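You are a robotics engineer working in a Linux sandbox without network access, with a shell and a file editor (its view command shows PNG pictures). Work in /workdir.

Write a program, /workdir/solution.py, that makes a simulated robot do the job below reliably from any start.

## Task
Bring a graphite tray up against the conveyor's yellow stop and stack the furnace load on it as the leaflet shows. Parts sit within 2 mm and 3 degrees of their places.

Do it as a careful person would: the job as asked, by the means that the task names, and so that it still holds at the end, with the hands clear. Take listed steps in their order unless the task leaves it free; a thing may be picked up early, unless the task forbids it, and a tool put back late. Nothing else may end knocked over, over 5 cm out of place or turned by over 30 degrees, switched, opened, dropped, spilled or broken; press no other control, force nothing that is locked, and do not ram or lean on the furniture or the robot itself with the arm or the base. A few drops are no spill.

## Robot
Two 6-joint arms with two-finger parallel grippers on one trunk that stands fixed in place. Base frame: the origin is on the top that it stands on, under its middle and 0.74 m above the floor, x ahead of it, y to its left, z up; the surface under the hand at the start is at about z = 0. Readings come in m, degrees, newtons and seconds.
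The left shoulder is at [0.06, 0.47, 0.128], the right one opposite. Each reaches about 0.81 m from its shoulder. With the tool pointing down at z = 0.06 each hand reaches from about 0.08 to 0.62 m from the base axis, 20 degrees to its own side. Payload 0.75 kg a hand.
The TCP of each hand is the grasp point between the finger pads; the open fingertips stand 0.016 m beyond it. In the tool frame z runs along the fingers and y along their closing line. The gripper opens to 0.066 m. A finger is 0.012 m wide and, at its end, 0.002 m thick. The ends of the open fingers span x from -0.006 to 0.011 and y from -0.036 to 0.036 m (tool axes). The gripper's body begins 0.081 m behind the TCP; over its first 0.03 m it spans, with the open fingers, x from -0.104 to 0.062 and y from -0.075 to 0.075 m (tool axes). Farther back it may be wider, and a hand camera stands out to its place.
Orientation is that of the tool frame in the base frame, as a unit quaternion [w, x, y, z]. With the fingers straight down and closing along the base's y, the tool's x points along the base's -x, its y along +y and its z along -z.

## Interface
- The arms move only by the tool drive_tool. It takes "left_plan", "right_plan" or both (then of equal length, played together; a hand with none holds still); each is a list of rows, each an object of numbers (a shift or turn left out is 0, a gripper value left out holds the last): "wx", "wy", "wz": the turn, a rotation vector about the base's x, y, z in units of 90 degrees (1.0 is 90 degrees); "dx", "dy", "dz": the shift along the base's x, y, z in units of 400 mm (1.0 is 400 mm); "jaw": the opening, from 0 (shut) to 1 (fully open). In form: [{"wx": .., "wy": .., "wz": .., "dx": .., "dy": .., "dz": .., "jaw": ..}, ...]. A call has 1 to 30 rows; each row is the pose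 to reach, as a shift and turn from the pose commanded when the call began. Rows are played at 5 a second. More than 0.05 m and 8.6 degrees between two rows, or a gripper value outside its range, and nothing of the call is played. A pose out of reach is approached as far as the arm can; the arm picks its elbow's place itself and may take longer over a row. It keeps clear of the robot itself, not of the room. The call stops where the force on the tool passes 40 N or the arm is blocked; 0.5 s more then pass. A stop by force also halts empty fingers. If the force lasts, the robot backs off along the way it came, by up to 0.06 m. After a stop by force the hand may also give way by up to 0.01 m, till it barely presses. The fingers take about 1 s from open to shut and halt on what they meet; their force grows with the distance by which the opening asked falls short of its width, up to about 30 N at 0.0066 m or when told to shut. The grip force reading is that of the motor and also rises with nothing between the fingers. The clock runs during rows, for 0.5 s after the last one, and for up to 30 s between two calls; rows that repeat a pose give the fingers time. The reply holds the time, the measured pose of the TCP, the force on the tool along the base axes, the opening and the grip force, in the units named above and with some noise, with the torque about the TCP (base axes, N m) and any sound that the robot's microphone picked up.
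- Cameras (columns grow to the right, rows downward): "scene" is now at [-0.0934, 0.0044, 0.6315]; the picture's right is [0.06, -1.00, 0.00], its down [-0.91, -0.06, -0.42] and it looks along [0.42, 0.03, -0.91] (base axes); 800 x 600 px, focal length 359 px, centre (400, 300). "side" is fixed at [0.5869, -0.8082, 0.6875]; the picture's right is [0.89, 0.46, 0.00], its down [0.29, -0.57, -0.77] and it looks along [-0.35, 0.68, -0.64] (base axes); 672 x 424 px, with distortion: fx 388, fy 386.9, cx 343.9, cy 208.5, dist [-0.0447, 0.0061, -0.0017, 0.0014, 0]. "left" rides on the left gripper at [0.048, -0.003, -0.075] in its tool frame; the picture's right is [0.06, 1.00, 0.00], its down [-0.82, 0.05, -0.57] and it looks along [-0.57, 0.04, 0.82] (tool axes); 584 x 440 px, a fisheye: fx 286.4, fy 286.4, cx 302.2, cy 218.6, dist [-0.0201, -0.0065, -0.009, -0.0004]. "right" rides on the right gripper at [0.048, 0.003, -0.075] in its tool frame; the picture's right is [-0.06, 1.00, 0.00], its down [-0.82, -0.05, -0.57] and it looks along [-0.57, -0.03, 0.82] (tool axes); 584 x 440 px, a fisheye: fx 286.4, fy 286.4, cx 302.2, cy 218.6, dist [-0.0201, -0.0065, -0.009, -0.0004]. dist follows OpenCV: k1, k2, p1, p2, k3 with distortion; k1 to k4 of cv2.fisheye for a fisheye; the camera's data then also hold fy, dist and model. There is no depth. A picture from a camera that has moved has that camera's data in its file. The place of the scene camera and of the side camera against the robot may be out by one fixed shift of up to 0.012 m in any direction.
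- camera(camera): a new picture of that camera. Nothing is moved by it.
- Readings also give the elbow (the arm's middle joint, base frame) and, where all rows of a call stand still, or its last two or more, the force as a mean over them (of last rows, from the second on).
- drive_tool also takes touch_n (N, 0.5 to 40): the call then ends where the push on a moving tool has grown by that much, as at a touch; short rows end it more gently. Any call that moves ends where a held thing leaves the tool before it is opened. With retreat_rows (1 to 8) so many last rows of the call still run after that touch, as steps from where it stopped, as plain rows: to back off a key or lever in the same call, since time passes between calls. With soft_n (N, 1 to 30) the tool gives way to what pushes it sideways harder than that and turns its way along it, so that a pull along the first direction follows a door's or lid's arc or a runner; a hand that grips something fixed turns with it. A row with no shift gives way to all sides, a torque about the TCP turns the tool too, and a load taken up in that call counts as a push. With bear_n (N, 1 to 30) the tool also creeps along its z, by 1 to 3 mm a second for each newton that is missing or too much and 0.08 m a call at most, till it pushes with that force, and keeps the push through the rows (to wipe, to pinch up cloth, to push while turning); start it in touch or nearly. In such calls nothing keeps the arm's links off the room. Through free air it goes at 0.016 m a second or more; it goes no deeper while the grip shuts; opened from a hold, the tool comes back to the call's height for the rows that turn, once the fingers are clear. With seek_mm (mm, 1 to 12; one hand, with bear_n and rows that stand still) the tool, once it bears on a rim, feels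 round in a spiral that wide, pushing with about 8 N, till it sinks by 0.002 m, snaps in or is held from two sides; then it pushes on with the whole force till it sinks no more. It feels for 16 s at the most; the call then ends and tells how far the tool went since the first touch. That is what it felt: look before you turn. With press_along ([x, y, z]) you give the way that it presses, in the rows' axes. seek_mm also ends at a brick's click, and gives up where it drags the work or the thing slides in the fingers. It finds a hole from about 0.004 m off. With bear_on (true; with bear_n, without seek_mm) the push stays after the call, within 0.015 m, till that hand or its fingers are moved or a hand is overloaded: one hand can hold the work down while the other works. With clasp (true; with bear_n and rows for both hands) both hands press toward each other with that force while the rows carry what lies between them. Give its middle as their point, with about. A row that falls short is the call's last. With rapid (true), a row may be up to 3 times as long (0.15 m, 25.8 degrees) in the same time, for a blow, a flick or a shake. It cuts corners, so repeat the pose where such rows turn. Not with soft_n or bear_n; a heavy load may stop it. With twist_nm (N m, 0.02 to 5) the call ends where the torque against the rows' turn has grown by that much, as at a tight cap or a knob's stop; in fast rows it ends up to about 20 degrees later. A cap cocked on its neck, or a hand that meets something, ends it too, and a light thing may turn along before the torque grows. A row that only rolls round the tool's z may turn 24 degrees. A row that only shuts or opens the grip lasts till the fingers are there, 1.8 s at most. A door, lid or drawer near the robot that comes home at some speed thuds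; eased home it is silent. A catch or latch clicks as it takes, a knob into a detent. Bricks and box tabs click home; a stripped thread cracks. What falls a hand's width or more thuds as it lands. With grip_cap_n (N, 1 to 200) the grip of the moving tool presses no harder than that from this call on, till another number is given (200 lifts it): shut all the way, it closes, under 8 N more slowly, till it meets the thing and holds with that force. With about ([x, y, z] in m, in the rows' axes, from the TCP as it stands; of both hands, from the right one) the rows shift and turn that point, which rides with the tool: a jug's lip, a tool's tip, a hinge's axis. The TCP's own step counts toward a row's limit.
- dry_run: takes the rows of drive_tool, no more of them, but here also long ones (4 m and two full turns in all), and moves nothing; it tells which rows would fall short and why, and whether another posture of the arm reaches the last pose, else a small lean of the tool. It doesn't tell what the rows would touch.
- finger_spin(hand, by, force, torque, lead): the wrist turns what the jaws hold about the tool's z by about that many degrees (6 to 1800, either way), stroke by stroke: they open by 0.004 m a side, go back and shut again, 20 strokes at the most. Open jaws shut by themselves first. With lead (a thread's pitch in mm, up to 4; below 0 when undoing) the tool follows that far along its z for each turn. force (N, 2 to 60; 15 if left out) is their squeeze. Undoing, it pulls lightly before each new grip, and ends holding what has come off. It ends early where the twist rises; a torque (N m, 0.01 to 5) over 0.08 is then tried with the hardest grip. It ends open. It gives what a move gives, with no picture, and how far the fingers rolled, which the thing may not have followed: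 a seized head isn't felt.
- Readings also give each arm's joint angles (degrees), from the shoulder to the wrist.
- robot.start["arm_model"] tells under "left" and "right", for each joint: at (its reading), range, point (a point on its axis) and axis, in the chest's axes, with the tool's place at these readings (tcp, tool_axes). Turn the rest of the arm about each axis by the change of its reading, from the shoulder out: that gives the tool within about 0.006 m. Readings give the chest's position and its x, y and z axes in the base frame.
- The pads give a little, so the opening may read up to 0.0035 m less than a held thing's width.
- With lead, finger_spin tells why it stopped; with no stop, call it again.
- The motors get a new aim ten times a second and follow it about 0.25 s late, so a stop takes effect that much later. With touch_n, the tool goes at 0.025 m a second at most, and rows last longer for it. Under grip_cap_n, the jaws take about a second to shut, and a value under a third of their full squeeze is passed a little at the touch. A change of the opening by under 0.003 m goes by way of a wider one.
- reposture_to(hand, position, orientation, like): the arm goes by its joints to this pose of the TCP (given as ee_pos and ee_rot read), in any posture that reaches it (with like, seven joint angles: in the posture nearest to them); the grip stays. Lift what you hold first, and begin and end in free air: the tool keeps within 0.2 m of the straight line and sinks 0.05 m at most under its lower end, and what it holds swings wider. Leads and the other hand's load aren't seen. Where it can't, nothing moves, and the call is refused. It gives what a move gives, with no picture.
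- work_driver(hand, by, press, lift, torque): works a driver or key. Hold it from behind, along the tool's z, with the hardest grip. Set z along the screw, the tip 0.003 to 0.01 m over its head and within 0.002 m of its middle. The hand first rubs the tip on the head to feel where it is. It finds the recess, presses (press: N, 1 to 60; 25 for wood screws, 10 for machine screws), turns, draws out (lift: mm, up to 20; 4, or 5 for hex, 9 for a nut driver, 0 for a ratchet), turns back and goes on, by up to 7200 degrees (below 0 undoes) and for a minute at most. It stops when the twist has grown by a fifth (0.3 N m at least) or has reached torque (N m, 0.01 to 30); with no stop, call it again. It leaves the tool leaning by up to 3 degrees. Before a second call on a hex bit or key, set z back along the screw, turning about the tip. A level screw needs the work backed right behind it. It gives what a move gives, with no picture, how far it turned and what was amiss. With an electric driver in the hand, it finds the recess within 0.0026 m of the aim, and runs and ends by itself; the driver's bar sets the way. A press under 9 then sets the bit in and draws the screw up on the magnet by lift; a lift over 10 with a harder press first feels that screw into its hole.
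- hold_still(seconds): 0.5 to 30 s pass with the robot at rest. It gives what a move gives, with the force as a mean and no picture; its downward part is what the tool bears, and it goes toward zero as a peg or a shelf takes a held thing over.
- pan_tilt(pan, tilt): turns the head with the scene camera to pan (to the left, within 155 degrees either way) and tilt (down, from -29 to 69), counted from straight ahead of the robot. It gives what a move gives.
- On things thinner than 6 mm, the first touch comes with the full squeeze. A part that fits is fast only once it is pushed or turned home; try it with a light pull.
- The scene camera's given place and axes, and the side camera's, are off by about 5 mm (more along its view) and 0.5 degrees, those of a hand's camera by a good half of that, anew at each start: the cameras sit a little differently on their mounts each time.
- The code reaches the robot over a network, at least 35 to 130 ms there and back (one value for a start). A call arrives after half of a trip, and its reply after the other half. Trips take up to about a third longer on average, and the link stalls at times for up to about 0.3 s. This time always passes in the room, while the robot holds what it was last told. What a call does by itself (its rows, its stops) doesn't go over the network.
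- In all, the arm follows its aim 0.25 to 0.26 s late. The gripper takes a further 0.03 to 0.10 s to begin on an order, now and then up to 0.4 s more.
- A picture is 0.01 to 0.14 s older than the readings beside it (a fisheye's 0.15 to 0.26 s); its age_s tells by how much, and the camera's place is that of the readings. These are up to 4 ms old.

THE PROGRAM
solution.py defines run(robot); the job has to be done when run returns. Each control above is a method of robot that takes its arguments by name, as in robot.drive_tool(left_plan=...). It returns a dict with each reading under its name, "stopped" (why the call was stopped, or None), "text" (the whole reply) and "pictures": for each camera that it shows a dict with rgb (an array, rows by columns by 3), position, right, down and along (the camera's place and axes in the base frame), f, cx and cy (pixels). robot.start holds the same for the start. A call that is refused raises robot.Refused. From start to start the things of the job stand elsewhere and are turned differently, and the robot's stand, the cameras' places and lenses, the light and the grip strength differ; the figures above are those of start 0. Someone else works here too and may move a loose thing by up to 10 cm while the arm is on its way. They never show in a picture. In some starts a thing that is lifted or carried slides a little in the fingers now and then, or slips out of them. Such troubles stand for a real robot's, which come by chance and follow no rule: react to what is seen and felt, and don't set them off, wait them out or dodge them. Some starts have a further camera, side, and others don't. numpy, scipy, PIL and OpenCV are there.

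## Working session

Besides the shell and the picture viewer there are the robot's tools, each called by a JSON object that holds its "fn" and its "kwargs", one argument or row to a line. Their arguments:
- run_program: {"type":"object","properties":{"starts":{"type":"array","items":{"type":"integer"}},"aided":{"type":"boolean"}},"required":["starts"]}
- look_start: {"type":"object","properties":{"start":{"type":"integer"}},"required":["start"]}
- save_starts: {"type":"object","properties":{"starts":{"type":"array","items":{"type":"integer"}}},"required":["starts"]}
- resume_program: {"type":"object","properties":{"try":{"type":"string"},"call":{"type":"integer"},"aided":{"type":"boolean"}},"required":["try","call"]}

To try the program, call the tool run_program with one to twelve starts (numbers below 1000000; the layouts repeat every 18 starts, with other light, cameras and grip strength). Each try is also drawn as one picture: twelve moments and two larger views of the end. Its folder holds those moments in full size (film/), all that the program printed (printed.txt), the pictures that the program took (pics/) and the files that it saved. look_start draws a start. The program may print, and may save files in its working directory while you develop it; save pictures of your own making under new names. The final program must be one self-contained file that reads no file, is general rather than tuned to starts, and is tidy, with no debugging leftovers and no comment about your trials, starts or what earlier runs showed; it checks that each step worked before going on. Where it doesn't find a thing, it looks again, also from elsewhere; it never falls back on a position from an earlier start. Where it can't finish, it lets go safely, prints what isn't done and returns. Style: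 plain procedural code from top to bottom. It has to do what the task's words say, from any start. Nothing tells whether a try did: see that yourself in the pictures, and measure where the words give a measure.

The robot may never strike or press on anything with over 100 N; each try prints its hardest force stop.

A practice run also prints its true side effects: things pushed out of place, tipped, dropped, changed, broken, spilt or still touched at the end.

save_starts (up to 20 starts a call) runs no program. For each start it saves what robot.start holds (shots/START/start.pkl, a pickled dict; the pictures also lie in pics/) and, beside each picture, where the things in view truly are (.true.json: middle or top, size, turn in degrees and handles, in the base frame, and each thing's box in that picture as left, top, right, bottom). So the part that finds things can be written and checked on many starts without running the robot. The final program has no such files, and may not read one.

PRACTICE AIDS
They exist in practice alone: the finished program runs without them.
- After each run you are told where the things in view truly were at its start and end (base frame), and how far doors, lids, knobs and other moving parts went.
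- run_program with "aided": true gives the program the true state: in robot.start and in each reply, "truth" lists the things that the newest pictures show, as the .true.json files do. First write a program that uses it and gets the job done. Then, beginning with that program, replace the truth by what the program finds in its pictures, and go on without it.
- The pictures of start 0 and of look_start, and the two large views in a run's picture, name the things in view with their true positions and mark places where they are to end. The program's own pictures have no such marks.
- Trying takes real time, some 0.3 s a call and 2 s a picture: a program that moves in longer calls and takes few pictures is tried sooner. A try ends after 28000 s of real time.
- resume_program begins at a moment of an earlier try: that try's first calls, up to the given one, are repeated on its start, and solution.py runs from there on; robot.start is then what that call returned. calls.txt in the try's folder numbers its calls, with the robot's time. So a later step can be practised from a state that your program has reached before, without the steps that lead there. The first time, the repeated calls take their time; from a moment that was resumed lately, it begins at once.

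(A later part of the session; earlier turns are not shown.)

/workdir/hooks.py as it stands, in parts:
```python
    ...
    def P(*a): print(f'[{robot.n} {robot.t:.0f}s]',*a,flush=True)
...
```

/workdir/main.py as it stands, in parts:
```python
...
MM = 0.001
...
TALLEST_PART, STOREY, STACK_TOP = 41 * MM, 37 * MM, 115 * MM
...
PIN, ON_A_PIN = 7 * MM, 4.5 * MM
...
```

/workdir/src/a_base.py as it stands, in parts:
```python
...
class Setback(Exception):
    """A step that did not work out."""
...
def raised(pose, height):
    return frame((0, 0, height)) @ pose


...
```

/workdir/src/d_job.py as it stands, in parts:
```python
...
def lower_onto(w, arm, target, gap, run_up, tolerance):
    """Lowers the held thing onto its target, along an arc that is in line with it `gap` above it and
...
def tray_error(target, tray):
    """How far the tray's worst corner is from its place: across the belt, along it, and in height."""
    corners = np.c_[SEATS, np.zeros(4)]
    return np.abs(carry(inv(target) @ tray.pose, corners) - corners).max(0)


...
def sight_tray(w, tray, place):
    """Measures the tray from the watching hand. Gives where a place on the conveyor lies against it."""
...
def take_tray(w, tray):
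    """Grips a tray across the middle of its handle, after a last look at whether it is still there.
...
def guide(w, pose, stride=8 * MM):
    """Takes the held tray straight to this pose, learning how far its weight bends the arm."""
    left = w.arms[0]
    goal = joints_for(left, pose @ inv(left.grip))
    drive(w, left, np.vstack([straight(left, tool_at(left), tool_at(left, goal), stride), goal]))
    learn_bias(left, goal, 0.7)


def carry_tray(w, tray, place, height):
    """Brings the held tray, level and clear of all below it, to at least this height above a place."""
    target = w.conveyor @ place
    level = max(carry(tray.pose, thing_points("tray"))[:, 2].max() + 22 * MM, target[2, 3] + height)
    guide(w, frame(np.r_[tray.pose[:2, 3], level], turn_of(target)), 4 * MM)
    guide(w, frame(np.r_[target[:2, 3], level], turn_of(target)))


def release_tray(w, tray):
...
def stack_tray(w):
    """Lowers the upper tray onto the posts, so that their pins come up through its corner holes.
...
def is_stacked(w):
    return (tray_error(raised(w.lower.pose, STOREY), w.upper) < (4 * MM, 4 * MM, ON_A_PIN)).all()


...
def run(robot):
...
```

```bash
cd /workdir; cat src/d_job.py | sed -n 1,330p
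```

```text
# ---------------------------------------------------------------- choosing grips

def cheapest(arm, poses, costs, points, solids, limit=np.inf):
    """Which of these tool poses costs least, with its strain and any tight squeeze on the way in."""
    ways = poses[:, None] @ frame(np.outer((0, 0.2, 0.55, 1), (0, 0, -HOVER)))
    costs = costs + strain(arm, joints_for(arm, ways[:, [0, -1]])).max(1)
    solids = [solid for solid in solids if distance(poses[::50, :3, 3], [solid]).min() < 0.2] + [box(-1, 1, -1, 1, -1, -2 * MM)]
    order, found = np.argsort(costs), None
    for batch in np.split(order, np.arange(8, len(order), 48)):
        if costs[batch[0]] >= limit:
            break
        room = clearance(ways[batch], points, solids).min(1)
        total = np.where(room > 0.8 * MM, costs[batch] + (np.maximum(0, 6 * MM - room) / (2 * MM)) ** 2, np.inf)
        if total.min() < limit:
            limit, found = total.min(), batch[np.argmin(total)]
    return (np.inf, None) if found is None else (limit, poses[found])


def gripping(kind, heading, tilt, roll=0.0, shift=0.0):
    """The tool's pose in a grip on a part that stands at the origin, with the pads on its diameter."""
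    pads = frame(np.multiply.outer(SHAPES[kind].tips + (TIP_Z - PAD_Z) * np.cos(tilt), (0, 0, 1)))
    return pads @ pointing(heading, tilt, roll) @ frame(np.multiply.outer(shift, (1, 0, 0)) - (TIP_X, 0, PAD_Z))


def upright_grips(part, tilt_costs):
    """Tool poses, their costs and the width to span, given what each tilt costs afterwards."""
    heading, tilt, roll, shift = grid(np.arange(24) * 15 * DEG, np.arange(len(TILTS)),
                                      (-10 * DEG, 0, 10 * DEG), (-2 * MM, 0, 2 * MM)).T
    tilt, axis = tilt.astype(int), carry(part.pose, (0, 0, SHAPES[part.kind].tips))
    poses = frame(axis - (0, 0, SHAPES[part.kind].tips)) @ gripping(part.kind, heading, TILTS[tilt], roll, shift)
    costs = tilt_costs[tilt] + np.abs(TILTS[tilt]) / (20 * DEG) + np.abs(roll) / (5 * DEG) + np.abs(shift) / (2 * MM)
    return [(poses, costs, SHAPES[part.kind].width)]


def fallen_grips(part):
    """Grips across a fallen part, the better the more they lean toward its top, so that it can be
    stood up; and grips on its ends, with which it can only be moved."""
    shape, axis = SHAPES[part.kind], part.pose[:3, 2]
    facing_top, on_head = np.arctan2(axis[1], axis[0]), axis[2] < -0.7
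    inward = frame((-TIP_X, 0, 5 * MM - TIP_Z))
    headings = np.arange(0, 360, 15) if on_head else (-20, -10, 0, 10, 20, 160, 170, 180, 190, 200)
    heading, tilt, roll = grid(headings, np.arange(-45, 46, 5), np.arange(-30, 31, 10)).T * DEG
    waist = carry(part.pose, (0, 0, 3 * MM if on_head else shape.waist))
    across = frame(waist) @ pointing(facing_top + heading, tilt, roll) @ inward
    costs = np.arccos(np.clip(-across[:, :3, 2] @ axis, -1, 1)) / (5 * DEG) - 9 + np.abs(roll) / (3 * DEG)
    if on_head:
        return [(across, costs, shape.width + 10 * MM)]
    askew = np.abs(np.sin(heading)) / 0.03
    ends = frame(centre_of(part)) @ pointing(facing_top + heading + 90 * DEG, tilt, roll) @ inward
    return [(across, costs + askew, 2 * shape.steps[0, 0]), (across, costs + askew + 4, shape.width),
            (ends, 15 + np.abs(tilt) / (20 * DEG) + np.abs(roll) / (3 * DEG) + askew, shape.steps[-1, 2] + 4 * MM)]


def plan_grip(w, arm, part, tilt_costs, limit=np.inf):
    """The best grip on a part: its cost, the tool's pose and the opening. Shuns grips that have failed."""
    best = (np.inf, None, None)
    for poses, costs, width in fallen_grips(part) if fallen(part) else upright_grips(part, tilt_costs):
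        costs = costs + sum(2 * (norm(turn_of(poses @ inv(pose)), axis=1) < 20 * DEG) for pose in part.tried)
        for opening in width + MM * np.array([16, 11, 7]):
            cost, pose = cheapest(arm, poses, costs, hand_points(opening), obstacles(w), min(limit, best[0]))
            if pose is not None:
                best = cost, pose, opening
    return best


def plan_release(w, arm, grip, width, target, costs=0):
    """The cost of the best tool pose in which to set a part down on the target, and that pose."""
    poses = target @ spin(2, np.arange(48) * 7.5 * DEG) @ inv(grip)
    return cheapest(arm, poses, costs, hand_points(width + 14 * MM), obstacles(w))


def release_costs(w, arm, kind, target):
    return np.array([plan_release(w, arm, inv(gripping(kind, 0.0, tilt)), SHAPES[kind].width, target)[0] for tilt in TILTS])


def best_grip(w, parts, tilt_costs=(0 * TILTS, 0 * TILTS), per_move=3):
    """The cheapest of all grips on these parts by either arm: its cost, the arm and the part."""
    best = (np.inf, None, None)
    choices = [(2 * part.failures + per_move * part.moves + 0.5 * arm.parked, arm, part) for arm in w.arms for part in parts]
    for weight, arm, part in sorted(choices, key=lambda c: c[0] + 5 * norm(c[2].pose[:3, 3] - c[1].shoulder)):
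        if norm(part.pose[:3, 3] - arm.shoulder) < 0.75:
            cost = weight + plan_grip(w, arm, part, tilt_costs[arm.index], best[0] - weight)[0]
            if cost < best[0]:
                best = cost, arm, part
    return best


def plan_aside(w, arm, taker):
    """The tool's pose with the held part on a clear spot of the table where the taker can fetch it:
    so that the part ends upright if that can be done, else on its side, else as it was picked up."""
    part, grip = arm.holds, arm.grip
    spots = grid(np.arange(0.07, 0.5, 0.01), np.arange(-0.45, 0.3, 0.01), [0])
    room = distance(spots + (0, 0, 0.01), obstacles(w))
    reach = np.array([norm(spots[:, :2] - other.shoulder[:2], axis=1) for other in (arm, taker)])
    costs = np.maximum(0, (0.1 if arm.righting else 0.06) - room) / 0.01
    costs = costs + np.maximum(0, np.abs(reach - 0.38) - 0.1).sum(0) / 0.03 + norm(spots[:, :2] - part.pose[:2, 3], axis=1)
    squared = grip @ spin(2, np.arctan2(-grip[1, 0], grip[1, 1]))
    leans = [lean for lean in DEG * np.arange(0, 41, 10) if lean < SHAPES[part.kind].rights] + [90 * DEG, 110 * DEG, 125 * DEG]
    stances = [squared @ inv(resting(part.kind, 0.0, sign * lean)) for lean in leans for sign in (1, -1)]
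    for stance in [stance for stance in stances if stance[2, 2] < -0.6 and abs(grip[1, 2]) < 0.5] + [arm.stance]:
        whims = RANDOM.uniform(0, 2 * arm.righting, 48)
        options = [(costs[i], *plan_release(w, arm, stance, arm.opening + MM, frame(spots[i]), whims))
                   for i in np.argsort(costs)[:150:10]]
        _, cost, pose = min(options, key=lambda option: option[0] + option[1])
        if cost < 8 or (stance is arm.stance and pose is not None):
            return pose
    raise Setback("there is no free spot on the table")


# ---------------------------------------------------------------- picking up and setting down

def backed_off(pose, by=HOVER):
    return pose @ frame((0, 0, -by))


def descend(w, arm, pose, part=None):
    """Comes in to this pose along the tool's axis, once a last look has shown the part still there."""
    start = backed_off(pose, 0.7 * HOVER)
    settle(w, arm, joints_for(arm, start), MM, 2, pose[:3, 2])
    if part and part.failures < 3:
        fit = fit_thing(w, photo(w, arm), part.kind, part.pose, part_sigmas(2 * MM, MM, 3 * DEG), part)
        if fit.sight > 0.3 and (fit.match < 0.4 or norm(centre_of(fit) - centre_of(part)) > 5 * MM):
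            raise Setback(f"the {part.kind} has been moved")
    drive(w, arm, straight(arm, start, raised(pose, 1.5 * MM), 5 * MM))
    miss = tool_at(arm)[:3, 3] - pose[:3, 3]
    if norm(np.cross(miss, pose[:3, 2])) > 5 * MM or miss[2] > 9 * MM:
        raise Setback(f"the {arm.name} hand did not get to its grip")
    if miss[2] > 1.5 * MM:
        dip(w, arm, miss[2] - 0.5 * MM)


def close_on(w, arm, thing, narrowest, widest):
    """Shuts the jaws, which bring the thing between them into line, and checks what they hold.
    Notes its pose in the tool's frame (`grip`) and that of the ground below it (`stance`)."""
    opening = arm.opening
    set_jaws(w, arm, 0)
    if not narrowest < arm.opening < widest:
        set_jaws(w, arm, opening)
        raise Setback(f"the {arm.name} hand missed the {thing.kind}")
    grip, pivot = inv(tool_at(arm)) @ thing.pose, frame((TIP_X, 0, TIP_Z))
    if abs(grip[1, 2]) < 0.5:
        grip = pivot @ frame(turn=np.cross(grip[:3, 2], (0, -grip[1, 2], 0))) @ inv(pivot) @ grip
        grip[1, 3] = 0
    lowest = carry(thing.pose, thing_points(thing.kind))[:, 2].min()
    arm.stance, arm.righting = inv(tool_at(arm)) @ frame(np.r_[thing.pose[:2, 3], lowest]), fallen(thing)
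    arm.holds, arm.grip, arm.grasp, thing.held = thing, grip, grip, True


def let_go(w, arm, play=15.5 * MM):
    thing, arm.holds, arm.grip = arm.holds, None, None
    thing.held = False
    set_jaws(w, arm, arm.opening + play)


def withdraw(w, arm):
    """Draws the hand straight back, edging away from anything that it or its load would graze."""
    here, points, solids = tool_at(arm), moving_points(arm, arm.opening), obstacles(w)
    sides = frame(np.vstack([(0, 0, 0), hoop(4 * MM, 2 * MM, 8)])[:9 if arm.holds else 1]) @ here
    if arm.holds and arm.righting:
        sides = raised(sides, 8 * MM)
    room = clearance(sides[:, None] @ frame(np.outer((0.2, 0.5, 0.75, 1), (0, 0, -HOVER))), points, solids).min(1)
    side = sides[np.argmax(np.minimum(room, 4 * MM))]
    drive(w, arm, np.vstack([straight(arm, here, side), straight(arm, side, backed_off(side))]))


def measure_grip(w, arm, pic):
    """Finds from a picture how the held part sits in the fingers, if it can be made out. A picture
    is least sure of distance, so the height at which it was gripped counts too, unless it has slid."""
    part, tool = arm.holds, tool_at(arm)
    sigmas, corners = part_sigmas(2.5 * MM, 2.5 * MM, 4 * DEG), thing_points(part.kind)
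    fits = [fit_thing(w, pic, part.kind, part.pose, np.multiply(share, sigmas)) for share in (0.3, 1)]
    if max(fit.match for fit in fits) < 0.66:
        pads = tool @ frame((TIP_X, 0, PAD_Z))
        slides = [pads @ frame((x * MM, 0, z * MM), (0, turn * DEG, 0)) @ inv(pads)
                  for x, z, turn in product((-5, 0, 5), (0, 5), (-14, 0, 14))]
        fits += [fit_thing(w, pic, part.kind, slide @ part.pose, sigmas) for slide in slides]
    expected = carry(part.pose, corners)
    fit = max(fits, key=lambda f: f.match - 0.015 / MM * norm(carry(f.pose, corners) - expected, axis=1).mean())
    if fit.match < 0.45:
        return False
    middle = (0, 0, SHAPES[part.kind].tips + 4 * MM)
    sight = carry(fit.pose, middle) - pic.pose[:3, 3]
    rise = (carry(fit.pose, middle) - carry(tool @ arm.grasp, middle)) @ fit.pose[:3, 2]
    if abs(rise) > 2.2 * MM:
        arm.grasp, rise = inv(tool) @ fit.pose, 0
    part.pose = frame(SHAPES[part.kind].looms * tool[:3, 2] - 0.5 * rise * sight / (sight @ fit.pose[:3, 2])) @ fit.pose
    arm.grip = inv(tool) @ part.pose
    return True


def pick(w, arm, part, tilt_costs=0 * TILTS):
    """Picks a part up after a close look, for it may have been moved. Which way a fallen one points
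    shows only from straight above."""
    kind, was_fallen, before = part.kind, fallen(part), None
    part.failures += 1
    for looks in range(5):
        _, pose, opening = plan_grip(w, arm, part, tilt_costs)
        if pose is None:
            raise Setback(f"there is no grip on the {kind}")
        move = inv(tool_at(arm)) @ backed_off(pose)
        if looks and norm(move[:3, 3]) < 20 * MM and norm(turn_of(move)) < 8 * DEG and norm(centre_of(part) - before) < 5 * MM:
            break
        before = centre_of(part)
        if was_fallen and not looks:
            pic = look_at(w, [arm], centre_of(part), 0.16, RANDOM.uniform(-45, 45) * DEG)
            if pic:
                note_parts(w, pic)
        else:
            go(w, arm, joints_for(arm, backed_off(pose)), None if looks else FULL_OPENING)
            learn_bias(arm, joints_for(arm, backed_off(pose)), 0.6)
            if was_fallen:
                fit = fit_thing(w, photo(w, arm), kind, part.pose, part_sigmas(4 * MM, MM, 2 * DEG), part)
                part.pose = fit.pose if fit.sight > 0.5 and fit.match > 0.6 else part.pose
            else:
                note_parts(w, photo(w, arm))
        if part.kind != kind or fallen(part) != was_fallen or not any(part is other for other in w.parts):
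            raise Setback(f"the {kind} is no longer where it was")
    else:
        go(w, arm, joints_for(arm, backed_off(pose)))
    part.tried.append(pose)
    set_jaws(w, arm, opening)
    descend(w, arm, pose, part)
    width = SHAPES[kind].width
    close_on(w, arm, part, *((10 * MM, opening - 4 * MM) if was_fallen else (width - 5 * MM, width + 2 * MM)))
    if part.place:
        part.place.part, part.place = None, None
    withdraw(w, arm)
    if not was_fallen and not measure_grip(w, arm, photo(w, arm)):
        raise Setback(f"the {kind} cannot be made out in the fingers")
    part.failures, part.tried = part.failures - 1, []


def lower_onto(w, arm, target, gap, run_up, tolerance):
    """Lowers the held thing onto its target, along an arc that is in line with it `gap` above it and
    begins `run_up` higher still. Gives how high the thing stays."""
    goal = joints_for(arm, raised(target, gap) @ inv(arm.grip))
    settle(w, arm, dipped(arm, goal, -run_up), tolerance, 8)
    dip(w, arm, arm.holds.pose[2, 3] - target[2, 3] + 4 * MM)
    return arm.holds.pose[2, 3] - target[2, 3]


def carry_over(w, arm, pose):
    goal = joints_for(arm, raised(pose, 35 * MM))
    go(w, arm, goal)
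    learn_bias(arm, goal, 0.6)


def put_aside(w, arm, taker):
    """Sets the held part down on the table. One that had fallen is looked at again afterwards."""
    part, pose = arm.holds, plan_aside(w, arm, taker)
    target = pose @ arm.grip
    carry_over(w, arm, pose)
    if not arm.righting:
        measure_grip(w, arm, photo(w, arm))
    lower_onto(w, arm, target, 3 * MM * arm.righting, 5 * MM, 2 * MM)
    relax(w, arm)
    let_go(w, arm)
    part.pose, part.span, part.moves = frame(np.r_[part.pose[:2, 3], 0]), 0.3, part.moves + 1
    withdraw(w, arm)
    if arm.righting:
        forget(w, part)
        count = len(w.parts)
        seek_parts(w, lambda: len(w.parts) > count, 0.15)


def move_aside(w, parts, taker=None):
    """Moves whichever of these parts is easiest to grip to a clear spot, if any can be gripped."""
    _, arm, part = best_grip(w, parts)
    if arm:
        pick(w, arm, part)
        put_aside(w, arm, taker or w.arms[1])
    return arm is not None


def make_room(w):
    """Moves the parts that the finished stack would put out of reach."""
    stack = placed(w.conveyor, [box(-TRAY_X, TRAY_X, 0, 2 * TRAY_Y, 0, STACK_TOP)])
    bare = Record(**{**vars(w), "parts": [], "reserved": stack})
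    for _ in range(8):
        near = [part for part in loose_parts(w) if part.kind != "ring" and distance([part.pose[:3, 3]], stack)[0] < 0.11]
        cramped = [part for part in near if fallen(part) or best_grip(bare, [part], per_move=0)[0] > 5 + 2 * part.failures]
        if not move_aside(w, cramped):
            return


# ---------------------------------------------------------------- loading a tray

def places_on(tray, kind):
    """`part` is the part at a place, and `done` tells whether it is taken to sit right."""
    return [Record(kind=kind, tray=tray, seat=frame(xy + (-RECESS,)), part=None, done=False, failures=0, reseatings=0)
            for xy in (SEATS if kind == "post" else POCKETS)]


def seat(w, arm, place):
    """Sets the held part into its pocket or seat. If it lands on the rim it stays high, or turns in
    the fingers so that it leans away from that side; then it is lifted and tried again."""
    part, tray, shape = arm.holds, place.tray, SHAPES[place.kind]
    turn, nudge = np.eye(4), np.zeros(3)
    for tries in range(5):
        same_way = bool(tries) * (24 - np.abs(np.arange(48) - 24))
        pose = plan_release(w, arm, arm.grip, shape.width, tray.pose @ place.seat @ turn, same_way)[1]
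        if pose is None:
            raise Setback(f"the {part.kind} cannot be set down as it is held")
        turn = inv(tray.pose @ place.seat) @ pose @ arm.grip
        carry_over(w, arm, pose)
        doubt_tray(w, tray, 0.7 * MM, 0.2 * DEG)
        pic = photo(w, arm)
        if not measure_grip(w, arm, pic):
            raise Setback(f"the {part.kind} cannot be made out in the fingers")
        if tray.index not in pic.trays and not place.failures:
            place.failures, w.lost_tray = 1, tray
            raise Setback("the tray cannot be made out")
        height = lower_onto(w, arm, frame(nudge) @ tray_in(w, pic, tray) @ place.seat @ turn, RECESS, 5 * MM, 0.35 * MM)
        measure_grip(w, arm, photo(w, arm))
        lean = part.pose[:3, 2] - tray.pose[:3, 2]
        if height + shape.steps[0, 0] * norm(lean) < RECESS * (0.5 + 0.05 * tries * (1 + place.failures)):
            break
        if height > 2 * RECESS or tries == 4:
            place.failures, w.lost_tray = place.failures + 1, tray
            raise Setback(f"the {part.kind} does not go into its place")
        if norm(lean) > 3 * DEG:
            nudge += 0.8 * MM * lean / norm(lean)
        shift_tool(w, arm, (0, 0, 20 * MM))
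    relax(w, arm)
    let_go(w, arm)
    part.place, place.part, place.done = place, part, True
    withdraw(w, arm)
    if sight_place(w, photo(w, arm), place).match < 0.55:
        inspect(w, [place])
```

```bash
cd /workdir; cat src/d_job.py | sed -n 330,760p
```

```text
def sight_place(w, pic, place):
    """Fits the part at a place. Its lean there is told truly only by a slanting view from near by."""
    target = tray_in(w, pic, place.tray) @ place.seat
    fit = fit_thing(w, pic, place.kind, target, part_sigmas(1.5 * MM, 1.5 * MM, 4 * DEG), place.part)
    slant = np.arccos(carry(inv(target), pic.pose[:3, 3])[2] / fit.span)
    fit.lean, fit.clear = lean_of(inv(target) @ fit.pose), fit.sight > 0.7 and fit.span < 0.22
    fit.telling = fit.clear and fit.match > 0.55 and 28 * DEG < slant < 50 * DEG
    return fit


def inspect(w, places):
    """Looks at the parts at these places; one that has not gone in leans on the rim. Marks those
    places as not done where the part is askew or has gone."""
    pics = []
    for place in places:
        limit = (2.8 + 0.3 * place.reseatings) * DEG
        fits = [sight_place(w, pic, place) for pic in pics]
        for turn in (0, 50, -50, 100, -100, 25, -25, None):
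            leans = [fit.lean for fit in fits if fit.telling]
            misses = sum(1 if fit.match < 0.55 else -2 for fit in fits if fit.clear)
            if min(leans, default=np.inf) < limit or len(leans) > 2 or misses > 2 or turn is None:
                break
            doubt_tray(w, place.tray, 0.7 * MM, 0.2 * DEG)
            pic = look_at(w, w.arms, centre_of(place.part), 0.17, turn * DEG, 10 * DEG)
            if pic:
                pics.append(pic)
                fits.append(sight_place(w, pic, place))
        if misses > 1 and not any(place.tray.index in pic.trays for pic in pics[-3:]):
            w.lost_tray = place.tray
            raise Setback("the tray cannot be made out")
        if misses > 1:
            forget(w, place.part)
            place.part, place.done = None, False
            seek_parts(w, lambda: not lacking_kinds(w), 0.2)
        elif len(leans) > 1 and min(leans) > limit and np.median(leans) > limit + 0.8 * DEG:
            place.done, place.reseatings = False, place.reseatings + 1


def fill(w, place):
    """Takes a part to the place, or else does what has to come first: clears the conveyor of strays,
    finds a part, stands it up, hands it on to the other arm, or moves its neighbours."""
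    if move_aside(w, [part for part in loose_parts(w) if centre_of(part)[2] > BELT_TOP]):
        return
    parts = [place.part] if place.part else [part for part in loose_parts(w) if part.kind == place.kind]
    if not parts:
        for part in loose_parts(w):
            part.span = np.inf
        if not seek_parts(w, lambda: any(part.kind == place.kind for part in loose_parts(w))):
            raise Setback(f"a {place.kind} is missing")
        return
    upright = [part for part in parts if not fallen(part)]
    costs = [release_costs(w, arm, place.kind, place.tray.pose @ place.seat) for arm in w.arms]
    taker = min(w.arms, key=lambda arm: costs[arm.index].min())
    direct, arm, part = best_grip(w, upright, costs, per_move=0)
    if direct < best_grip(w, upright)[0] + costs[taker.index].min() + 3:
        pick(w, arm, part, costs[arm.index])
        seat(w, arm, place)
    elif np.isinf(costs[taker.index].min()):
        raise Setback(f"the place of a {place.kind} cannot be reached")
    elif not move_aside(w, upright, taker) and not move_aside(w, parts, taker):
        near = [other for other in loose_parts(w) if any(norm(centre_of(other) - centre_of(part)) < 0.1 for part in parts)]
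        if not move_aside(w, near):
            for part in [] if place.part else parts:
                forget(w, part)
            raise Setback(f"no {place.kind} can be gripped")


def load(w, places):
    """Fills the places in their order, and ends with a look that finds them all right."""
    for _ in range(4):
        for place in places:
            for _ in range(8):
                if not place.done:
                    fill(w, place)
            if not place.done:
                raise Setback(f"a {place.kind} could not be placed")
        inspect(w, places)
        if all(place.done for place in places):
            return
    raise Setback("the parts do not stay in their places")


# ---------------------------------------------------------------- the trays
# The left hand carries them. It sees little past its load, so the right hand's camera guides it.

def on_belt(along):
    """A tray's place in the middle of the belt, in the conveyor's frame."""
    return frame((0, along, BELT_TOP + TRAY_THICK))


def tray_error(target, tray):
    """How far the tray's worst corner is from its place: across the belt, along it, and in height."""
    corners = np.c_[SEATS, np.zeros(4)]
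    return np.abs(carry(inv(target) @ tray.pose, corners) - corners).max(0)


def stand_watch(w, along, height):
    """Sets the right hand where it sees the stop and is out of the left hand's way."""
    right = w.arms[1]
    goal = joints_for(right, w.conveyor @ frame((0, along, height)) @ pointing(-90 * DEG, -42 * DEG))
    if np.abs(right.joints - goal).max() > 3 * DEG:
        go(w, right, goal, FULL_OPENING)


def sight_tray(w, tray, place):
    """Measures the tray from the watching hand. Gives where a place on the conveyor lies against it."""
    pic = photo(w, w.arms[1])
    if tray.index not in pic.trays:
        w.lost_tray = None if tray.held else tray
        raise Setback("the tray cannot be made out")
    return tray.pose @ inv(pic.trays[tray.index]) @ pic.conveyor @ place


def take_tray(w, tray):
    """Grips a tray across the middle of its handle, after a last look at whether it is still there.
    The fingers slant toward the stop, which lengthens the arm's reach."""
    left, grip = w.arms[0], raised(pointing(-90 * DEG, 10 * DEG), 10 * MM) @ frame((-TIP_X, 0, -PAD_Z))
    for _ in range(3):
        stand_watch(w, -0.065, 0.155)
        photo(w, w.arms[1])
        travel(w, left, joints_for(left, backed_off(tray.pose @ grip)), FULL_OPENING)
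        doubt_tray(w, tray, 3 * MM, DEG, MM, 0.5 * DEG)
        pic = photo(w, left)
        if tray.index in pic.trays:
            break
        refind_tray(w, tray)
    else:
        raise Setback("the tray cannot be made out")
    set_jaws(w, left, 2 * HANDLE_X + 18 * MM)
    w.lost_tray = tray
    descend(w, left, pic.trays[tray.index] @ grip)
    doubt_tray(w, tray, 1.5 * MM, 0.5 * DEG)
    if tray.index not in photo(w, left).trays:
        raise Setback("the tray is no longer where it was")
    left.unloaded = left.bias
    close_on(w, left, tray, 2 * HANDLE_X - 4 * MM, 2 * HANDLE_X + 3 * MM)
    w.lost_tray = None
    guide(w, raised(tray.pose, 18 * MM), 4 * MM)


def guide(w, pose, stride=8 * MM):
    """Takes the held tray straight to this pose, learning how far its weight bends the arm."""
    left = w.arms[0]
    goal = joints_for(left, pose @ inv(left.grip))
    drive(w, left, np.vstack([straight(left, tool_at(left), tool_at(left, goal), stride), goal]))
    learn_bias(left, goal, 0.7)


def carry_tray(w, tray, place, height):
    """Brings the held tray, level and clear of all below it, to at least this height above a place."""
    target = w.conveyor @ place
    level = max(carry(tray.pose, thing_points("tray"))[:, 2].max() + 22 * MM, target[2, 3] + height)
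    guide(w, frame(np.r_[tray.pose[:2, 3], level], turn_of(target)), 4 * MM)
    guide(w, frame(np.r_[target[:2, 3], level], turn_of(target)))


def release_tray(w, tray):
    left = w.arms[0]
    relax(w, left)
    let_go(w, left, 24 * MM)
    left.bias = left.unloaded
    withdraw(w, left)
    doubt_tray(w, tray, 2 * MM, DEG, 2 * MM, DEG)
    for arm in w.arms[::-1]:
        photo(w, arm)


def set_on_belt(w, tray):
    """Sets the held tray down: the lower one just short of the stop, the upper one at the far end."""
    place = on_belt(TRAY_Y + 7 * MM if tray is w.lower else BELT_END - TRAY_Y - 25 * MM)
    carry_tray(w, tray, place, 22 * MM)
    guide(w, raised(w.conveyor @ place, 22 * MM), 4 * MM)
    pic = photo(w, w.arms[1])
    lower_onto(w, w.arms[0], (pic.conveyor if tray.index in pic.trays else w.conveyor) @ place, 0, 10 * MM, 0.6 * MM)
    release_tray(w, tray)


def push_tray(w, tray, way):
    """Pushes the tray by its handle with the shut fingertips, step by step: across the belt to its
    middle, or along it until it stands still under a firm push."""
    left, direction = w.arms[0], w.conveyor[:3, :3] @ way
    contact = carry(tray.pose, -way * (HANDLE_X + 6 * MM, HANDLE_Y + 6 * MM, 0) + (0, 0, 9 * MM))
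    slant = frame(contact, -20 * DEG * abs(way[0]) * w.conveyor[:3, 0])
    pose = slant @ pointing(np.arctan2(direction[1], direction[0]), 20 * DEG) @ frame((2.4 * MM, 0, -TIP_Z))
    if np.isinf(strain(left, joints_for(left, pose))):
        raise Setback("the tray cannot be pushed")
    travel(w, left, joints_for(left, backed_off(pose)), 0)
    descend(w, left, pose)
    step, remaining = 5 * MM, np.inf
    for _ in range(40):
        drive(w, left, straight(left, pose, frame(step * direction) @ pose, 2.5 * MM))
        pose, before = frame(step * direction) @ pose, remaining
        force = -direction @ left.reading["left_ft_force"]
        doubt_tray(w, tray, max(step, 2 * MM), 0.7 * DEG)
        remaining = -(inv(sight_tray(w, tray, on_belt(TRAY_Y))) @ tray.pose)[:3, 3] @ way
        blocked = force > (15 if before - remaining < 0.4 * MM else 24) or (pose - tool_at(left))[:3, 3] @ direction > 20 * MM
        if blocked or way[0] and remaining < 0.5 * MM:
            break
        step = np.clip(remaining, (1 if way[0] else 2.5) * MM, 8 * MM)
    here = tool_at(left)
    drive(w, left, straight(left, here, frame(-6 * MM * direction) @ here, 3 * MM))
    withdraw(w, left)


def square_up(w):
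    """Makes the lower tray lie in the middle of the belt and against the stop."""
    tray = w.lower
    stand_watch(w, -0.005, 0.165)
    for pushes in range(6):
        doubt_tray(w, tray, 2 * MM, 0.7 * DEG)
        across, gap = (inv(sight_tray(w, tray, on_belt(TRAY_Y))) @ tray.pose)[:2, 3]
        if abs(across) > (1 + 0.15 * pushes) * MM and gap < 10 * MM:
            push_tray(w, tray, np.array([-np.sign(across), 0, 0]))
        elif gap > (0.7 + 0.25 * pushes) * MM:
            push_tray(w, tray, np.array([0, -1, 0]))
        else:
            return
    raise Setback("the tray does not lie against the stop")


def bring_to_stop(w):
    error = tray_error(w.conveyor @ on_belt(TRAY_Y), w.lower)
    if error[1] > 15 * MM or error[2] > 3 * MM:
        take_tray(w, w.lower)
        set_on_belt(w, w.lower)
    square_up(w)


def stack_tray(w):
    """Lowers the upper tray onto the posts, so that their pins come up through its corner holes.
    It has to lie in the middle of its play, since that of the bushes comes on top."""
    left, tray, place = w.arms[0], w.upper, inv(w.conveyor) @ raised(w.lower.pose, STOREY)
    take_tray(w, tray)
    for tries in range(4):
        carry_tray(w, tray, place, 32 * MM)
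        settle(w, left, joints_for(left, raised(sight_tray(w, tray, place), 20 * MM) @ inv(left.grip)), 1.5 * MM, 3)
        lower_onto(w, left, sight_tray(w, tray, place), 0, PIN + 5 * MM, 0.5 * MM)
        error = tray_error(sight_tray(w, tray, place), tray)
        if error[2] < ON_A_PIN and norm(error[:2]) < (1.1 + 0.3 * tries) * MM:
            break
    release_tray(w, tray)
    if not is_stacked(w):
        raise Setback("the upper tray does not sit on the posts")


def is_stacked(w):
    return (tray_error(raised(w.lower.pose, STOREY), w.upper) < (4 * MM, 4 * MM, ON_A_PIN)).all()


# ---------------------------------------------------------------- the job

def new_world(robot):
    start = robot.start
    w = Record(robot=robot, arms=[new_arm(start, "left", 0), new_arm(start, "right", 1)], trays=[], parts=[], reserved=[],
               conveyor=frame((0, 0, -1)), card=frame((0, 0, -1)), doubt=np.eye(51) * 1e-10,
               begun=False, upset=False, setbacks=0, last_seen=None, lost_tray=None)
    mast = hull(np.vstack([hoop(0.035, 0, 8) + end for end in ((0, 0, 0.1), (-0.12, 0, 0.6))]))
    walls = [box(LIMIT_AHEAD, 2, -2, 2, 0, 2), box(-2, 2, LIMIT_LEFT, 2, 0.06, 2)]
    w.fixtures = walls + [drum(0.055, 0, 0.06), drum(0.042, 0, 0.14), mast]
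    for arm in w.arms:
        w.fixtures += placed(frame(arm.shoulder * (1, 1, 0)), [drum(0.105, 0, 0.02), drum(0.085, 0, 0.18)])
        renew_doubt(w, 18 * arm.index, arm_doubt())
    return w


def get_bearings(w):
    """Finds the conveyor, the trays and the leaflet, and calibrates both arms."""
    left, right = w.arms
    for arm in w.arms:
        park(w, arm)
    w.trays = []
    find_conveyor(w)
    pics = calibrate(w, left, [(0.04, 0.28, 0, -7), (0.06, 0.21, 50, -7), (0.08, 0.21, -40, 7),
                               (0.3, 0.24, 30, -22), (0.5, 0.24, -60, -15)])
    pics += calibrate(w, right, [(0.04, 0.28, 0, -7), (0.06, 0.21, -50, -7), (0.08, 0.21, 40, 7), (0.0, 0.19, 90, -15)])
    for arm in (right, left):
        pics.append(look_at(w, [arm], carry(w.card, (0.03, 0, 0.1)), 0.3, -heading_to(arm, w.card[:3, 3]), 22 * DEG))
        if find_card(w, [pic for pic in pics if pic and pic.fitted]):
            break
    if len(w.trays) < 2:
        raise Setback("the two trays were not found")
    w.lower, w.upper = sorted(w.trays, key=lambda tray: norm(tray.pose[:2, 3] - w.conveyor[:2, 3]))


def survey(w):
    w.last_seen = carry(w.conveyor, (0, -0.1, 0))
    seek_parts(w, lambda: not lacking_kinds(w))
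    w.begun = True


def build_storey(w, places):
    """Loads the lower tray and sets the upper one on it. That goes back to the belt if it lies askew."""
    if is_stacked(w):
        return
    if tray_error(w.conveyor @ on_belt(along_belt(w, w.upper.pose)), w.upper)[2] > 5 * MM:
        take_tray(w, w.upper)
        set_on_belt(w, w.upper)
    load(w, places)
    make_room(w)
    square_up(w)
    stack_tray(w)


def stack_stands(w):
    """A last look: whether the upper tray still lies on its pins above the place at the stop."""
    stand_watch(w, -0.065, 0.155)
    doubt_tray(w, w.upper, 2 * MM, 0.7 * DEG, MM, 0.5 * DEG)
    return (tray_error(sight_tray(w, w.upper, raised(on_belt(TRAY_Y), STOREY)), w.upper) < (4 * MM, 4 * MM, PIN)).all()


def recover(w):
    """After a setback: empties the hands, draws them clear, and looks for whatever has gone astray."""
    for arm in w.arms:
        thing = arm.holds
        if has_slipped(arm):
            arm.holds, thing.held = None, False
            if thing.kind == "tray":
                w.lost_tray, arm.bias = thing, arm.unloaded
            else:
                forget(w, thing)
        elif thing and thing.kind == "tray":
            set_on_belt(w, thing)
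        if clearance(tool_at(arm), moving_points(arm, arm.opening), obstacles(w) + [loose_parts_layer()]) < 10 * MM:
            withdraw(w, arm)
        if arm.holds:
            put_aside(w, arm, w.arms[1])
    if w.lost_tray:
        refind_tray(w, w.lost_tray)
        w.lost_tray = None
    if w.begun:
        seek_parts(w, lambda: not lacking_kinds(w), 0.2)


def attempt(w, step, *arguments):
    """Does a step, and after a setback recovers and does what is left of it."""
    while True:
        try:
            if w.upset:
                recover(w)
                w.upset = False
            return step(w, *arguments)
        except (Setback, w.robot.Refused) as setback:
            print(f"Setback: {setback}.")
            w.upset, w.setbacks = True, w.setbacks + 1
            if w.setbacks > MOST_SETBACKS:
                raise Setback(setback) from None


def clear_hands(w):
    """Sets down whatever is still held and parks both arms."""
    for arm in w.arms:
        for _ in range(3):
            try:
                if has_slipped(arm):
                    let_go(w, arm)
                elif arm.holds and arm.holds.kind == "tray":
                    set_on_belt(w, arm.holds)
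                elif arm.holds:
                    put_aside(w, arm, arm)
                park(w, arm)
                break
            except (Setback, w.robot.Refused) as setback:
                print(f"Setback: {setback}.")


def run(robot):
    w = new_world(robot)
    to_do = ["bringing a tray to the stop", "loading the rings", "setting the posts and the second tray",
             "loading the bushes", "leaving the stack against the stop"]
    try:
        attempt(w, get_bearings)
        attempt(w, survey)
        attempt(w, make_room)
        attempt(w, bring_to_stop)
        to_do.pop(0)
        rings = places_on(w.lower, "ring")
        attempt(w, load, rings)
        to_do.pop(0)
        attempt(w, build_storey, rings + places_on(w.lower, "post"))
        to_do.pop(0)
        attempt(w, load, places_on(w.upper, "bush"))
        to_do.pop(0)
        if attempt(w, stack_stands):
            to_do.pop(0)
    except Setback as setback:
        print(f"Giving up: {setback}.")
    clear_hands(w)
    print("Not done: " + "; ".join(to_do) + "." if to_do else "The load is stacked against the stop.")
```

```bash
cd /workdir; cat ed.py; cat tmp/e18.py; grep -n "def stack_tray" -A22 tmp/solution_019.py; ls frozen | tail; cat mk.sh; cat exp9.py; cat expfull.py
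```

```text
def sub(f,a,b,n=1):
    f='/workdir/src/'+f if '/' not in f else f
    s=open(f).read(); assert a in s,(f,a); assert n==0 or s.count(a)==n,(s.count(a),a); open(f,'w').write(s.replace(a,b))
import sys; sys.path.insert(0,'/workdir')
from ed import sub
sub('src/d_job.py','''    tray, place = w.upper, inv(w.conveyor) @ raised(w.lower.pose, STOREY)
''','''    left, tray, place = w.arms[0], w.upper, inv(w.conveyor) @ raised(w.lower.pose, STOREY)
''')
sub('src/d_job.py','''        guide(w, raised(sight_tray(w, tray, place), 20 * MM), 4 * MM)
        lower_onto(w, w.arms[0], sight_tray''','''        settle(w, left, joints_for(left, raised(sight_tray(w, tray, place), 20 * MM) @ inv(left.grip)), 1.5 * MM, 3)
        lower_onto(w, left, sight_tray''')
1954:def stack_tray(w):
1955-    """Lowers the upper tray onto the posts, so that their pins come up through its corner holes."""
1956-    tray, place = w.upper, inv(w.conveyor) @ raised(w.lower.pose, STOREY)
1957-    take_tray(w, tray)
1958-    carry_tray(w, tray, place, 32 * MM)
1959-    for _ in range(4):
1960-        guide(w, raised(sight_tray(w, tray, place), 20 * MM), 4 * MM)
1961-        lower_onto(w, w.arms[0], sight_tray(w, tray, place), 0, PIN + 5 * MM, 0.5 * MM)
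1962-        if tray_error(sight_tray(w, tray, place), tray)[2] < ON_A_PIN:
1963-            break
1964-    release_tray(w, tray)
1965-    if not is_stacked(w):
1966-        raise Setback("the upper tray does not sit on the posts")
1967-
1968-
1969-def is_stacked(w):
1970-    return (tray_error(raised(w.lower.pose, STOREY), w.upper) < (4 * MM, 4 * MM, ON_A_PIN)).all()
1971-
1972-
1973-# ---------------------------------------------------------------- the job
1974-
1975-def new_world(robot):
1976-    start = robot.start
085101
094128
202036
204401
212649
213110
214203
223802
231251
232418
# usage: mk.sh experiment.py  -> solution.py that runs a frozen copy of main.py with logging
cd /workdir; sh build.sh; n=$(date +%H%M%S); mkdir -p frozen/$n; cp main.py hooks.py dbg.py frozen/$n/; cp $1 frozen/$n/exp.py
cat > solution.py <<EOT
import os; os.environ['OMP_NUM_THREADS']='1'; os.environ['OPENBLAS_NUM_THREADS']='1'
import sys, traceback; sys.path.insert(0,'/workdir/frozen/$n')
import main, hooks, dbg, exp, cv2
cv2.setNumThreads(1)
def run(robot):
    r=dbg.Tap(robot); out=sys.stdout; sys.stdout=open('log.txt','w'); hooks.install(main,r)
    try: exp.job(main,r)
    except Exception: traceback.print_exc(file=sys.stdout)
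    sys.stdout.close(); sys.stdout=out
    print(''.join(l[:150] for l in open('log.txt').readlines()[-2:]))
EOT
"""Resumes a recorded run at STACK_TRAY and repeats the lowering (practice only)."""
import numpy as np, sys, glob, dbg
class Done(BaseException): pass
def job(M,robot):
    t=robot.start['t']; best=None
    for f in glob.glob('/workdir/runs/028_start*/log.txt'):
        l=[x for x in open(f) if 'STACK_TRAY' in x][0]; n=int(l[1:].split()[0]); tt=float(l.split()[1][:-2])
        if best is None or abs(tt-t)<best[0]: best=abs(tt-t),f[:-8],n
    print(best); rec=dbg.Replay(best[1]); N=best[2]
    class H:
        start=rec.start; Refused=robot.Refused
        def __getattr__(s,name): return getattr(rec if rec.n<N else robot,name)
    ote=M.tray_error; n=[3]
    def te(target,tray):
        e=ote(target,tray)
        if sys._getframe(1).f_code.co_name=='stack_tray':
            M.P('STACK ERROR',e*1e3)
            if n[0]: n[0]-=1; return e+(0.003,0,0)
        return e
    M.tray_error=te
    ost=M.stack_tray
    def st(w):
        try: ost(w)
        except M.Setback as e: print(e)
        raise Done
    M.stack_tray=st
    try: M.run(H())
    except Done: print('done')
def job(M,robot):
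    M.MOST_SETBACKS=9
    M.run(robot)
```

```bash
cd /workdir; cat > tmp/e19.py <<'EOF'
import sys,re; sys.path.insert(0,'/workdir')
s=open('src/d_job.py').read()
a=s.index('def stack_tray(w):'); b=s.index('def is_stacked(w):')
s=s[:a]+'''def stack_tray(w):
    """Lowers the upper tray onto the posts, so that their pins come up through its corner holes.
    It is let go only once it has sunk over them."""
    tray, place = w.upper, inv(w.conveyor) @ raised(w.lower.pose, STOREY)
    take_tray(w, tray)
    for _ in range(2):
        carry_tray(w, tray, place, 32 * MM)
        guide(w, raised(sight_tray(w, tray, place), 20 * MM), 4 * MM)
        lower_onto(w, w.arms[0], sight_tray(w, tray, place), 0, PIN + 5 * MM, 0.5 * MM)
        if tray_error(sight_tray(w, tray, place), tray)[2] < ON_A_PIN:
            release_tray(w, tray)
            break
    if tray.held or not is_stacked(w):
        raise Setback("the upper tray does not sit on the posts")


'''+s[b:]
open('src/d_job.py','w').write(s)
EOF
python tmp/e19.py
cat > exp10.py <<'EOF'
"""Whole job; the first two lowerings of the upper tray are reported as failed (practice only)."""
import sys
def job(M,robot):
    M.MOST_SETBACKS=9
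    ote=M.tray_error; n=[2]
    def te(target,tray):
        e=ote(target,tray)
        if sys._getframe(1).f_code.co_name=='stack_tray':
            M.P('STACK ERROR',e*1e3)
            if n[0]: n[0]-=1; return e+(0,0,0.006)
        return e
    M.tray_error=te
    M.run(robot)
EOF
sh mk.sh exp10.py; grep -n "^P\b\|M.P\b\|main.P\|def P" hooks.py | head; grep -n "ON_A_PIN" src/*.py; grep -h "TRAY SET\|STACK ERROR" runs/028_start9[2-4]/log.txt | head -30
```

```text
16:    def P(*a): print(f'[{robot.n} {robot.t:.0f}s]',*a,flush=True)
17:    M.P=P; D=np.degrees; mm=lambda p:p[:3,3]*1000
src/a_base.py:56:PIN, ON_A_PIN = 7 * MM, 4.5 * MM
src/d_job.py:569:        if tray_error(sight_tray(w, tray, place), tray)[2] < ON_A_PIN:
src/d_job.py:577:    return (tray_error(raised(w.lower.pose, STOREY), w.upper) < (4 * MM, 4 * MM, ON_A_PIN)).all()
[58 143s] TRAY SET [ -0.18 129.82  52.82] [0.07 0.13 0.02] ([300, 37, 60], 0, -90.0)
[422 885s] STACK ERROR [0.48 0.22 1.85]
[428 894s] STACK ERROR [0.32 0.31 3.46]
[435 906s] STACK ERROR [1.18 0.97 4.19]
[440 911s] TRAY SET [  1.08 121.91  91.58] [0.42 0.22 0.12] ([301, 29, 98], 0, -90.0)
[87 221s] TRAY SET [ -2.24 129.49  52.72] [-0.1   0.16 -0.08] ([298, 37, 60], 0, -90.0)
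[421 877s] STACK ERROR [0.35 0.65 2.  ]
[428 888s] STACK ERROR [1.18 0.87 2.56]
[435 900s] STACK ERROR [0.98 0.86 2.36]
[440 905s] TRAY SET [ -0.19 121.94  90.56] [-0.04  0.71 -0.03] ([299, 28, 98], 0, -90.0)
[58 137s] TRAY SET [  0.17 129.1   52.76] [-0.11  0.    0.14] ([300, 86, 60], 0, -90.0)
[382 806s] STACK ERROR [0.12 0.38 1.24]
[389 818s] STACK ERROR [0.75 0.2  2.06]
[397 833s] STACK ERROR [1.31 0.46 3.3 ]
[402 839s] TRAY SET [  1.   123.16  90.63] [ 0.08  0.04 -0.14] ([301, 80, 98], 0, -90.0)
```

{"fn": "run_program", "kwargs": {
  "starts": [61,62,63],
  "aided": true
}}

```text
start 61: the program ran to its end; ended at 1293 s after 665 calls; force stops 0; side effects: none; picture: runs/032_start61/film.png
truly, at the start (base frame, m): pocketed graphite tray middle [0.3, 0.115, 0.06], turned -89.0 degrees; pocketed graphite tray middle [0.3, 0.398, 0.06], turned -91.0 degrees; thick iron ring middle [0.075, -0.187, 0.007], turned -10.0 degrees; flanged iron bush middle [0.577, -0.31, 0.011], turned 161.0 degrees; thick iron ring middle [0.151, -0.224, 0.007], turned 161.0 degrees; flanged iron bush middle [0.177, -0.157, 0.011], turned -132.0 degrees; thick iron ring middle [0.047, -0.323, 0.007], turned -81.0 degrees; flanged iron bush middle [0.489, -0.445, 0.011], turned -147.0 degrees; thick iron ring middle [0.213, -0.233, 0.007], turned 144.0 degrees; flanged iron bush middle [0.238, -0.328, 0.011], turned -125.0 degrees; thick iron ring middle [0.411, -0.261, 0.007], turned 172.0 degrees; flanged iron bush middle [0.529, -0.179, 0.011], turned 40.0 degrees; thick iron ring middle [0.157, -0.371, 0.007], turned 103.0 degrees; flanged iron bush middle [0.496, -0.337, 0.011], turned -114.0 degrees; ceramic post middle [0.532, -0.101, 0.02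], turned 149.0 degrees; ceramic post middle [0.369, -0.146, 0.02], turned 104.0 degrees
truly, at the end (base frame, m): pocketed graphite tray middle [0.3, 0.03, 0.06], turned -90.0 degrees; pocketed graphite tray middle [0.3, 0.03, 0.098], turned -90.0 degrees; thick iron ring middle [0.252, 0.089, 0.057], turned -27.0 degrees; flanged iron bush middle [0.349, 0.089, 0.099], turned -147.0 degrees; thick iron ring middle [0.252, 0.03, 0.057], turned 161.0 degrees; flanged iron bush middle [0.252, 0.089, 0.099], turned -133.0 degrees; thick iron ring middle [0.348, -0.028, 0.057], turned -29.0 degrees; flanged iron bush middle [0.253, 0.031, 0.099], turned -70.0 degrees; thick iron ring middle [0.349, 0.03, 0.057], turned 143.0 degrees; flanged iron bush middle [0.252, -0.028, 0.099], turned -104.0 degrees; thick iron ring middle [0.349, 0.087, 0.057], turned -157.0 degrees; flanged iron bush middle [0.348, -0.029, 0.099], turned 68.0 degrees; thick iron ring middle [0.253, -0.029, 0.057], turned 72.0 degrees; flanged iron bush middle [0.349, 0.03, 0.099], turned -69.0 degrees; ceramic post middle [0.235, 0.134, 0.07], turned 179.0 degrees; ceramic post middle [0.234, -0.073, 0.07], turned 83.0 degrees
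[665 1293s] travel right [ 340.  -469.9  220. ] q [  1. -94.  96.  -3.  87.   4.] miss [-0.14 -0.36 -0.19  0.05 -0.02  0.11]
The load is stacked against the stop.

start 62: the program ran to its end; ended at 1141 s after 595 calls; force stops 0; side effects: none; picture: runs/032_start62/film.png
truly, at the start (base frame, m): pocketed graphite tray middle [0.3, 0.115, 0.06], turned -89.0 degrees; pocketed graphite tray middle [0.3, 0.398, 0.06], turned -91.0 degrees; thick iron ring middle [0.075, -0.13, 0.007], turned -125.0 degrees; flanged iron bush middle [0.567, -0.284, 0.011], turned 148.0 degrees; thick iron ring middle [0.159, -0.261, 0.007], turned 2.0 degrees; flanged iron bush middle [0.596, -0.219, 0.011], turned -123.0 degrees; thick iron ring middle [0.065, -0.256, 0.007], turned -102.0 degrees; flanged iron bush middle [0.468, -0.322, 0.011], turned 17.0 degrees; thick iron ring middle [0.279, -0.152, 0.007], turned 43.0 degrees; flanged iron bush middle [0.354, -0.172, 0.011], turned -53.0 degrees; thick iron ring middle [0.315, -0.255, 0.007], turned 65.0 degrees; flanged iron bush middle [0.231, -0.242, 0.011], turned 113.0 degrees; thick iron ring middle [0.315, -0.35, 0.007], turned 13.0 degrees; flanged iron bush middle [0.213, -0.431, 0.011], turned 96.0 degrees; ceramic post middle [0.186, -0.171, 0.02], turned -133.0 degrees; ceramic post middle [0.573, -0.165, 0.02], turned 59.0 degrees
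truly, at the end (base frame, m): pocketed graphite tray middle [0.3, 0.029, 0.06], turned -90.0 degrees; pocketed graphite tray middle [0.3, 0.029, 0.098], turned -90.0 degrees; thick iron ring middle [0.348, 0.088, 0.057], turned -97.0 degrees; flanged iron bush middle [0.251, 0.087, 0.099], turned -160.0 degrees; thick iron ring middle [0.252, 0.029, 0.057], turned 10.0 degrees; flanged iron bush middle [0.347, -0.03, 0.099], turned -96.0 degrees; thick iron ring middle [0.251, -0.03, 0.057], turned -126.0 degrees; flanged iron bush middle [0.348, 0.029, 0.099], turned 60.0 degrees; thick iron ring middle [0.347, -0.029, 0.057], turned 6.0 degrees; flanged iron bush middle [0.349, 0.086, 0.099], turned -40.0 degrees; flanged iron bush middle [0.251, 0.029, 0.099], turned 137.0 degrees; flanged iron bush middle [0.251, -0.029, 0.099], turned 146.0 degrees; ceramic post middle [0.366, 0.133, 0.07], turned -79.0 degrees; ceramic post middle [0.234, 0.133, 0.07], turned 102.0 degrees; ceramic post middle [0.233, -0.075, 0.07], turned -40.0 degrees; ceramic post middle [0.366, -0.075, 0.07], turned -56.0 degrees
[595 1141s] travel right [ 340.  -470.1  220. ] q [ -1. -94.  96.   1.  87.  -4.] miss [ 0.04 -0.62  0.23  0.21  0.17  0.22]
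The load is stacked against the stop.

start 63: the program ran to its end; ended at 1307 s after 654 calls; force stops 0; side effects: none; picture: runs/032_start63/film.png
truly, at the start (base frame, m): pocketed graphite tray middle [0.3, 0.115, 0.06], turned -89.0 degrees; pocketed graphite tray middle [0.3, 0.398, 0.06], turned -91.0 degrees; thick iron ring middle [0.183, -0.169, 0.007], turned -61.0 degrees; flanged iron bush middle [0.482, -0.263, 0.011], turned 53.0 degrees; thick iron ring middle [0.218, -0.26, 0.007], turned -54.0 degrees; flanged iron bush middle [0.172, 0.052, 0.011], turned 2.0 degrees; thick iron ring middle [0.128, -0.274, 0.007], turned -75.0 degrees; flanged iron bush middle [0.125, -0.089, 0.011], turned 154.0 degrees; thick iron ring middle [0.326, -0.164, 0.007], turned -3.0 degrees; flanged iron bush middle [0.507, -0.119, 0.011], turned -123.0 degrees; thick iron ring middle [0.326, -0.226, 0.007], turned -143.0 degrees; flanged iron bush middle [0.302, -0.435, 0.011], turned 177.0 degrees; thick iron ring middle [0.412, -0.292, 0.007], turned -156.0 degrees; flanged iron bush middle [0.022, -0.329, 0.011], turned -140.0 degrees; ceramic post middle [0.172, -0.371, 0.02], turned 124.0 degrees; ceramic post middle [0.451, -0.431, 0.02], turned 116.0 degrees
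truly, at the end (base frame, m): pocketed graphite tray middle [0.301, 0.029, 0.06], turned -90.0 degrees; pocketed graphite tray middle [0.3, 0.029, 0.098], turned -90.0 degrees; thick iron ring middle [0.253, -0.03, 0.057], turned -96.0 degrees; flanged iron bush middle [0.252, 0.029, 0.099], turned 92.0 degrees; thick iron ring middle [0.253, 0.028, 0.057], turned -32.0 degrees; flanged iron bush middle [0.252, 0.088, 0.099], turned -59.0 degrees; thick iron ring middle [0.348, -0.029, 0.057], turned -96.0 degrees; flanged iron bush middle [0.348, 0.087, 0.099], turned -165.0 degrees; thick iron ring middle [0.35, 0.088, 0.057], turned 15.0 degrees; flanged iron bush middle [0.349, 0.03, 0.099], turned -91.0 degrees; thick iron ring middle [0.254, 0.088, 0.057], turned -121.0 degrees; flanged iron bush middle [0.349, -0.029, 0.099], turned -129.0 degrees; thick iron ring middle [0.349, 0.028, 0.057], turned -127.0 degrees; flanged iron bush middle [0.25, -0.029, 0.099], turned 136.0 degrees; ceramic post middle [0.234, -0.075, 0.07], turned -174.0 degrees; ceramic post middle [0.366, -0.075, 0.07], turned -167.0 degrees
[654 1307s] travel right [ 339.8 -470.   220. ] q [  0. -94.  96.  -1.  89.  -2.] miss [ 0.24 -0.65  0.01  0.15  0.34  0.25]
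The load is stacked against the stop.
```

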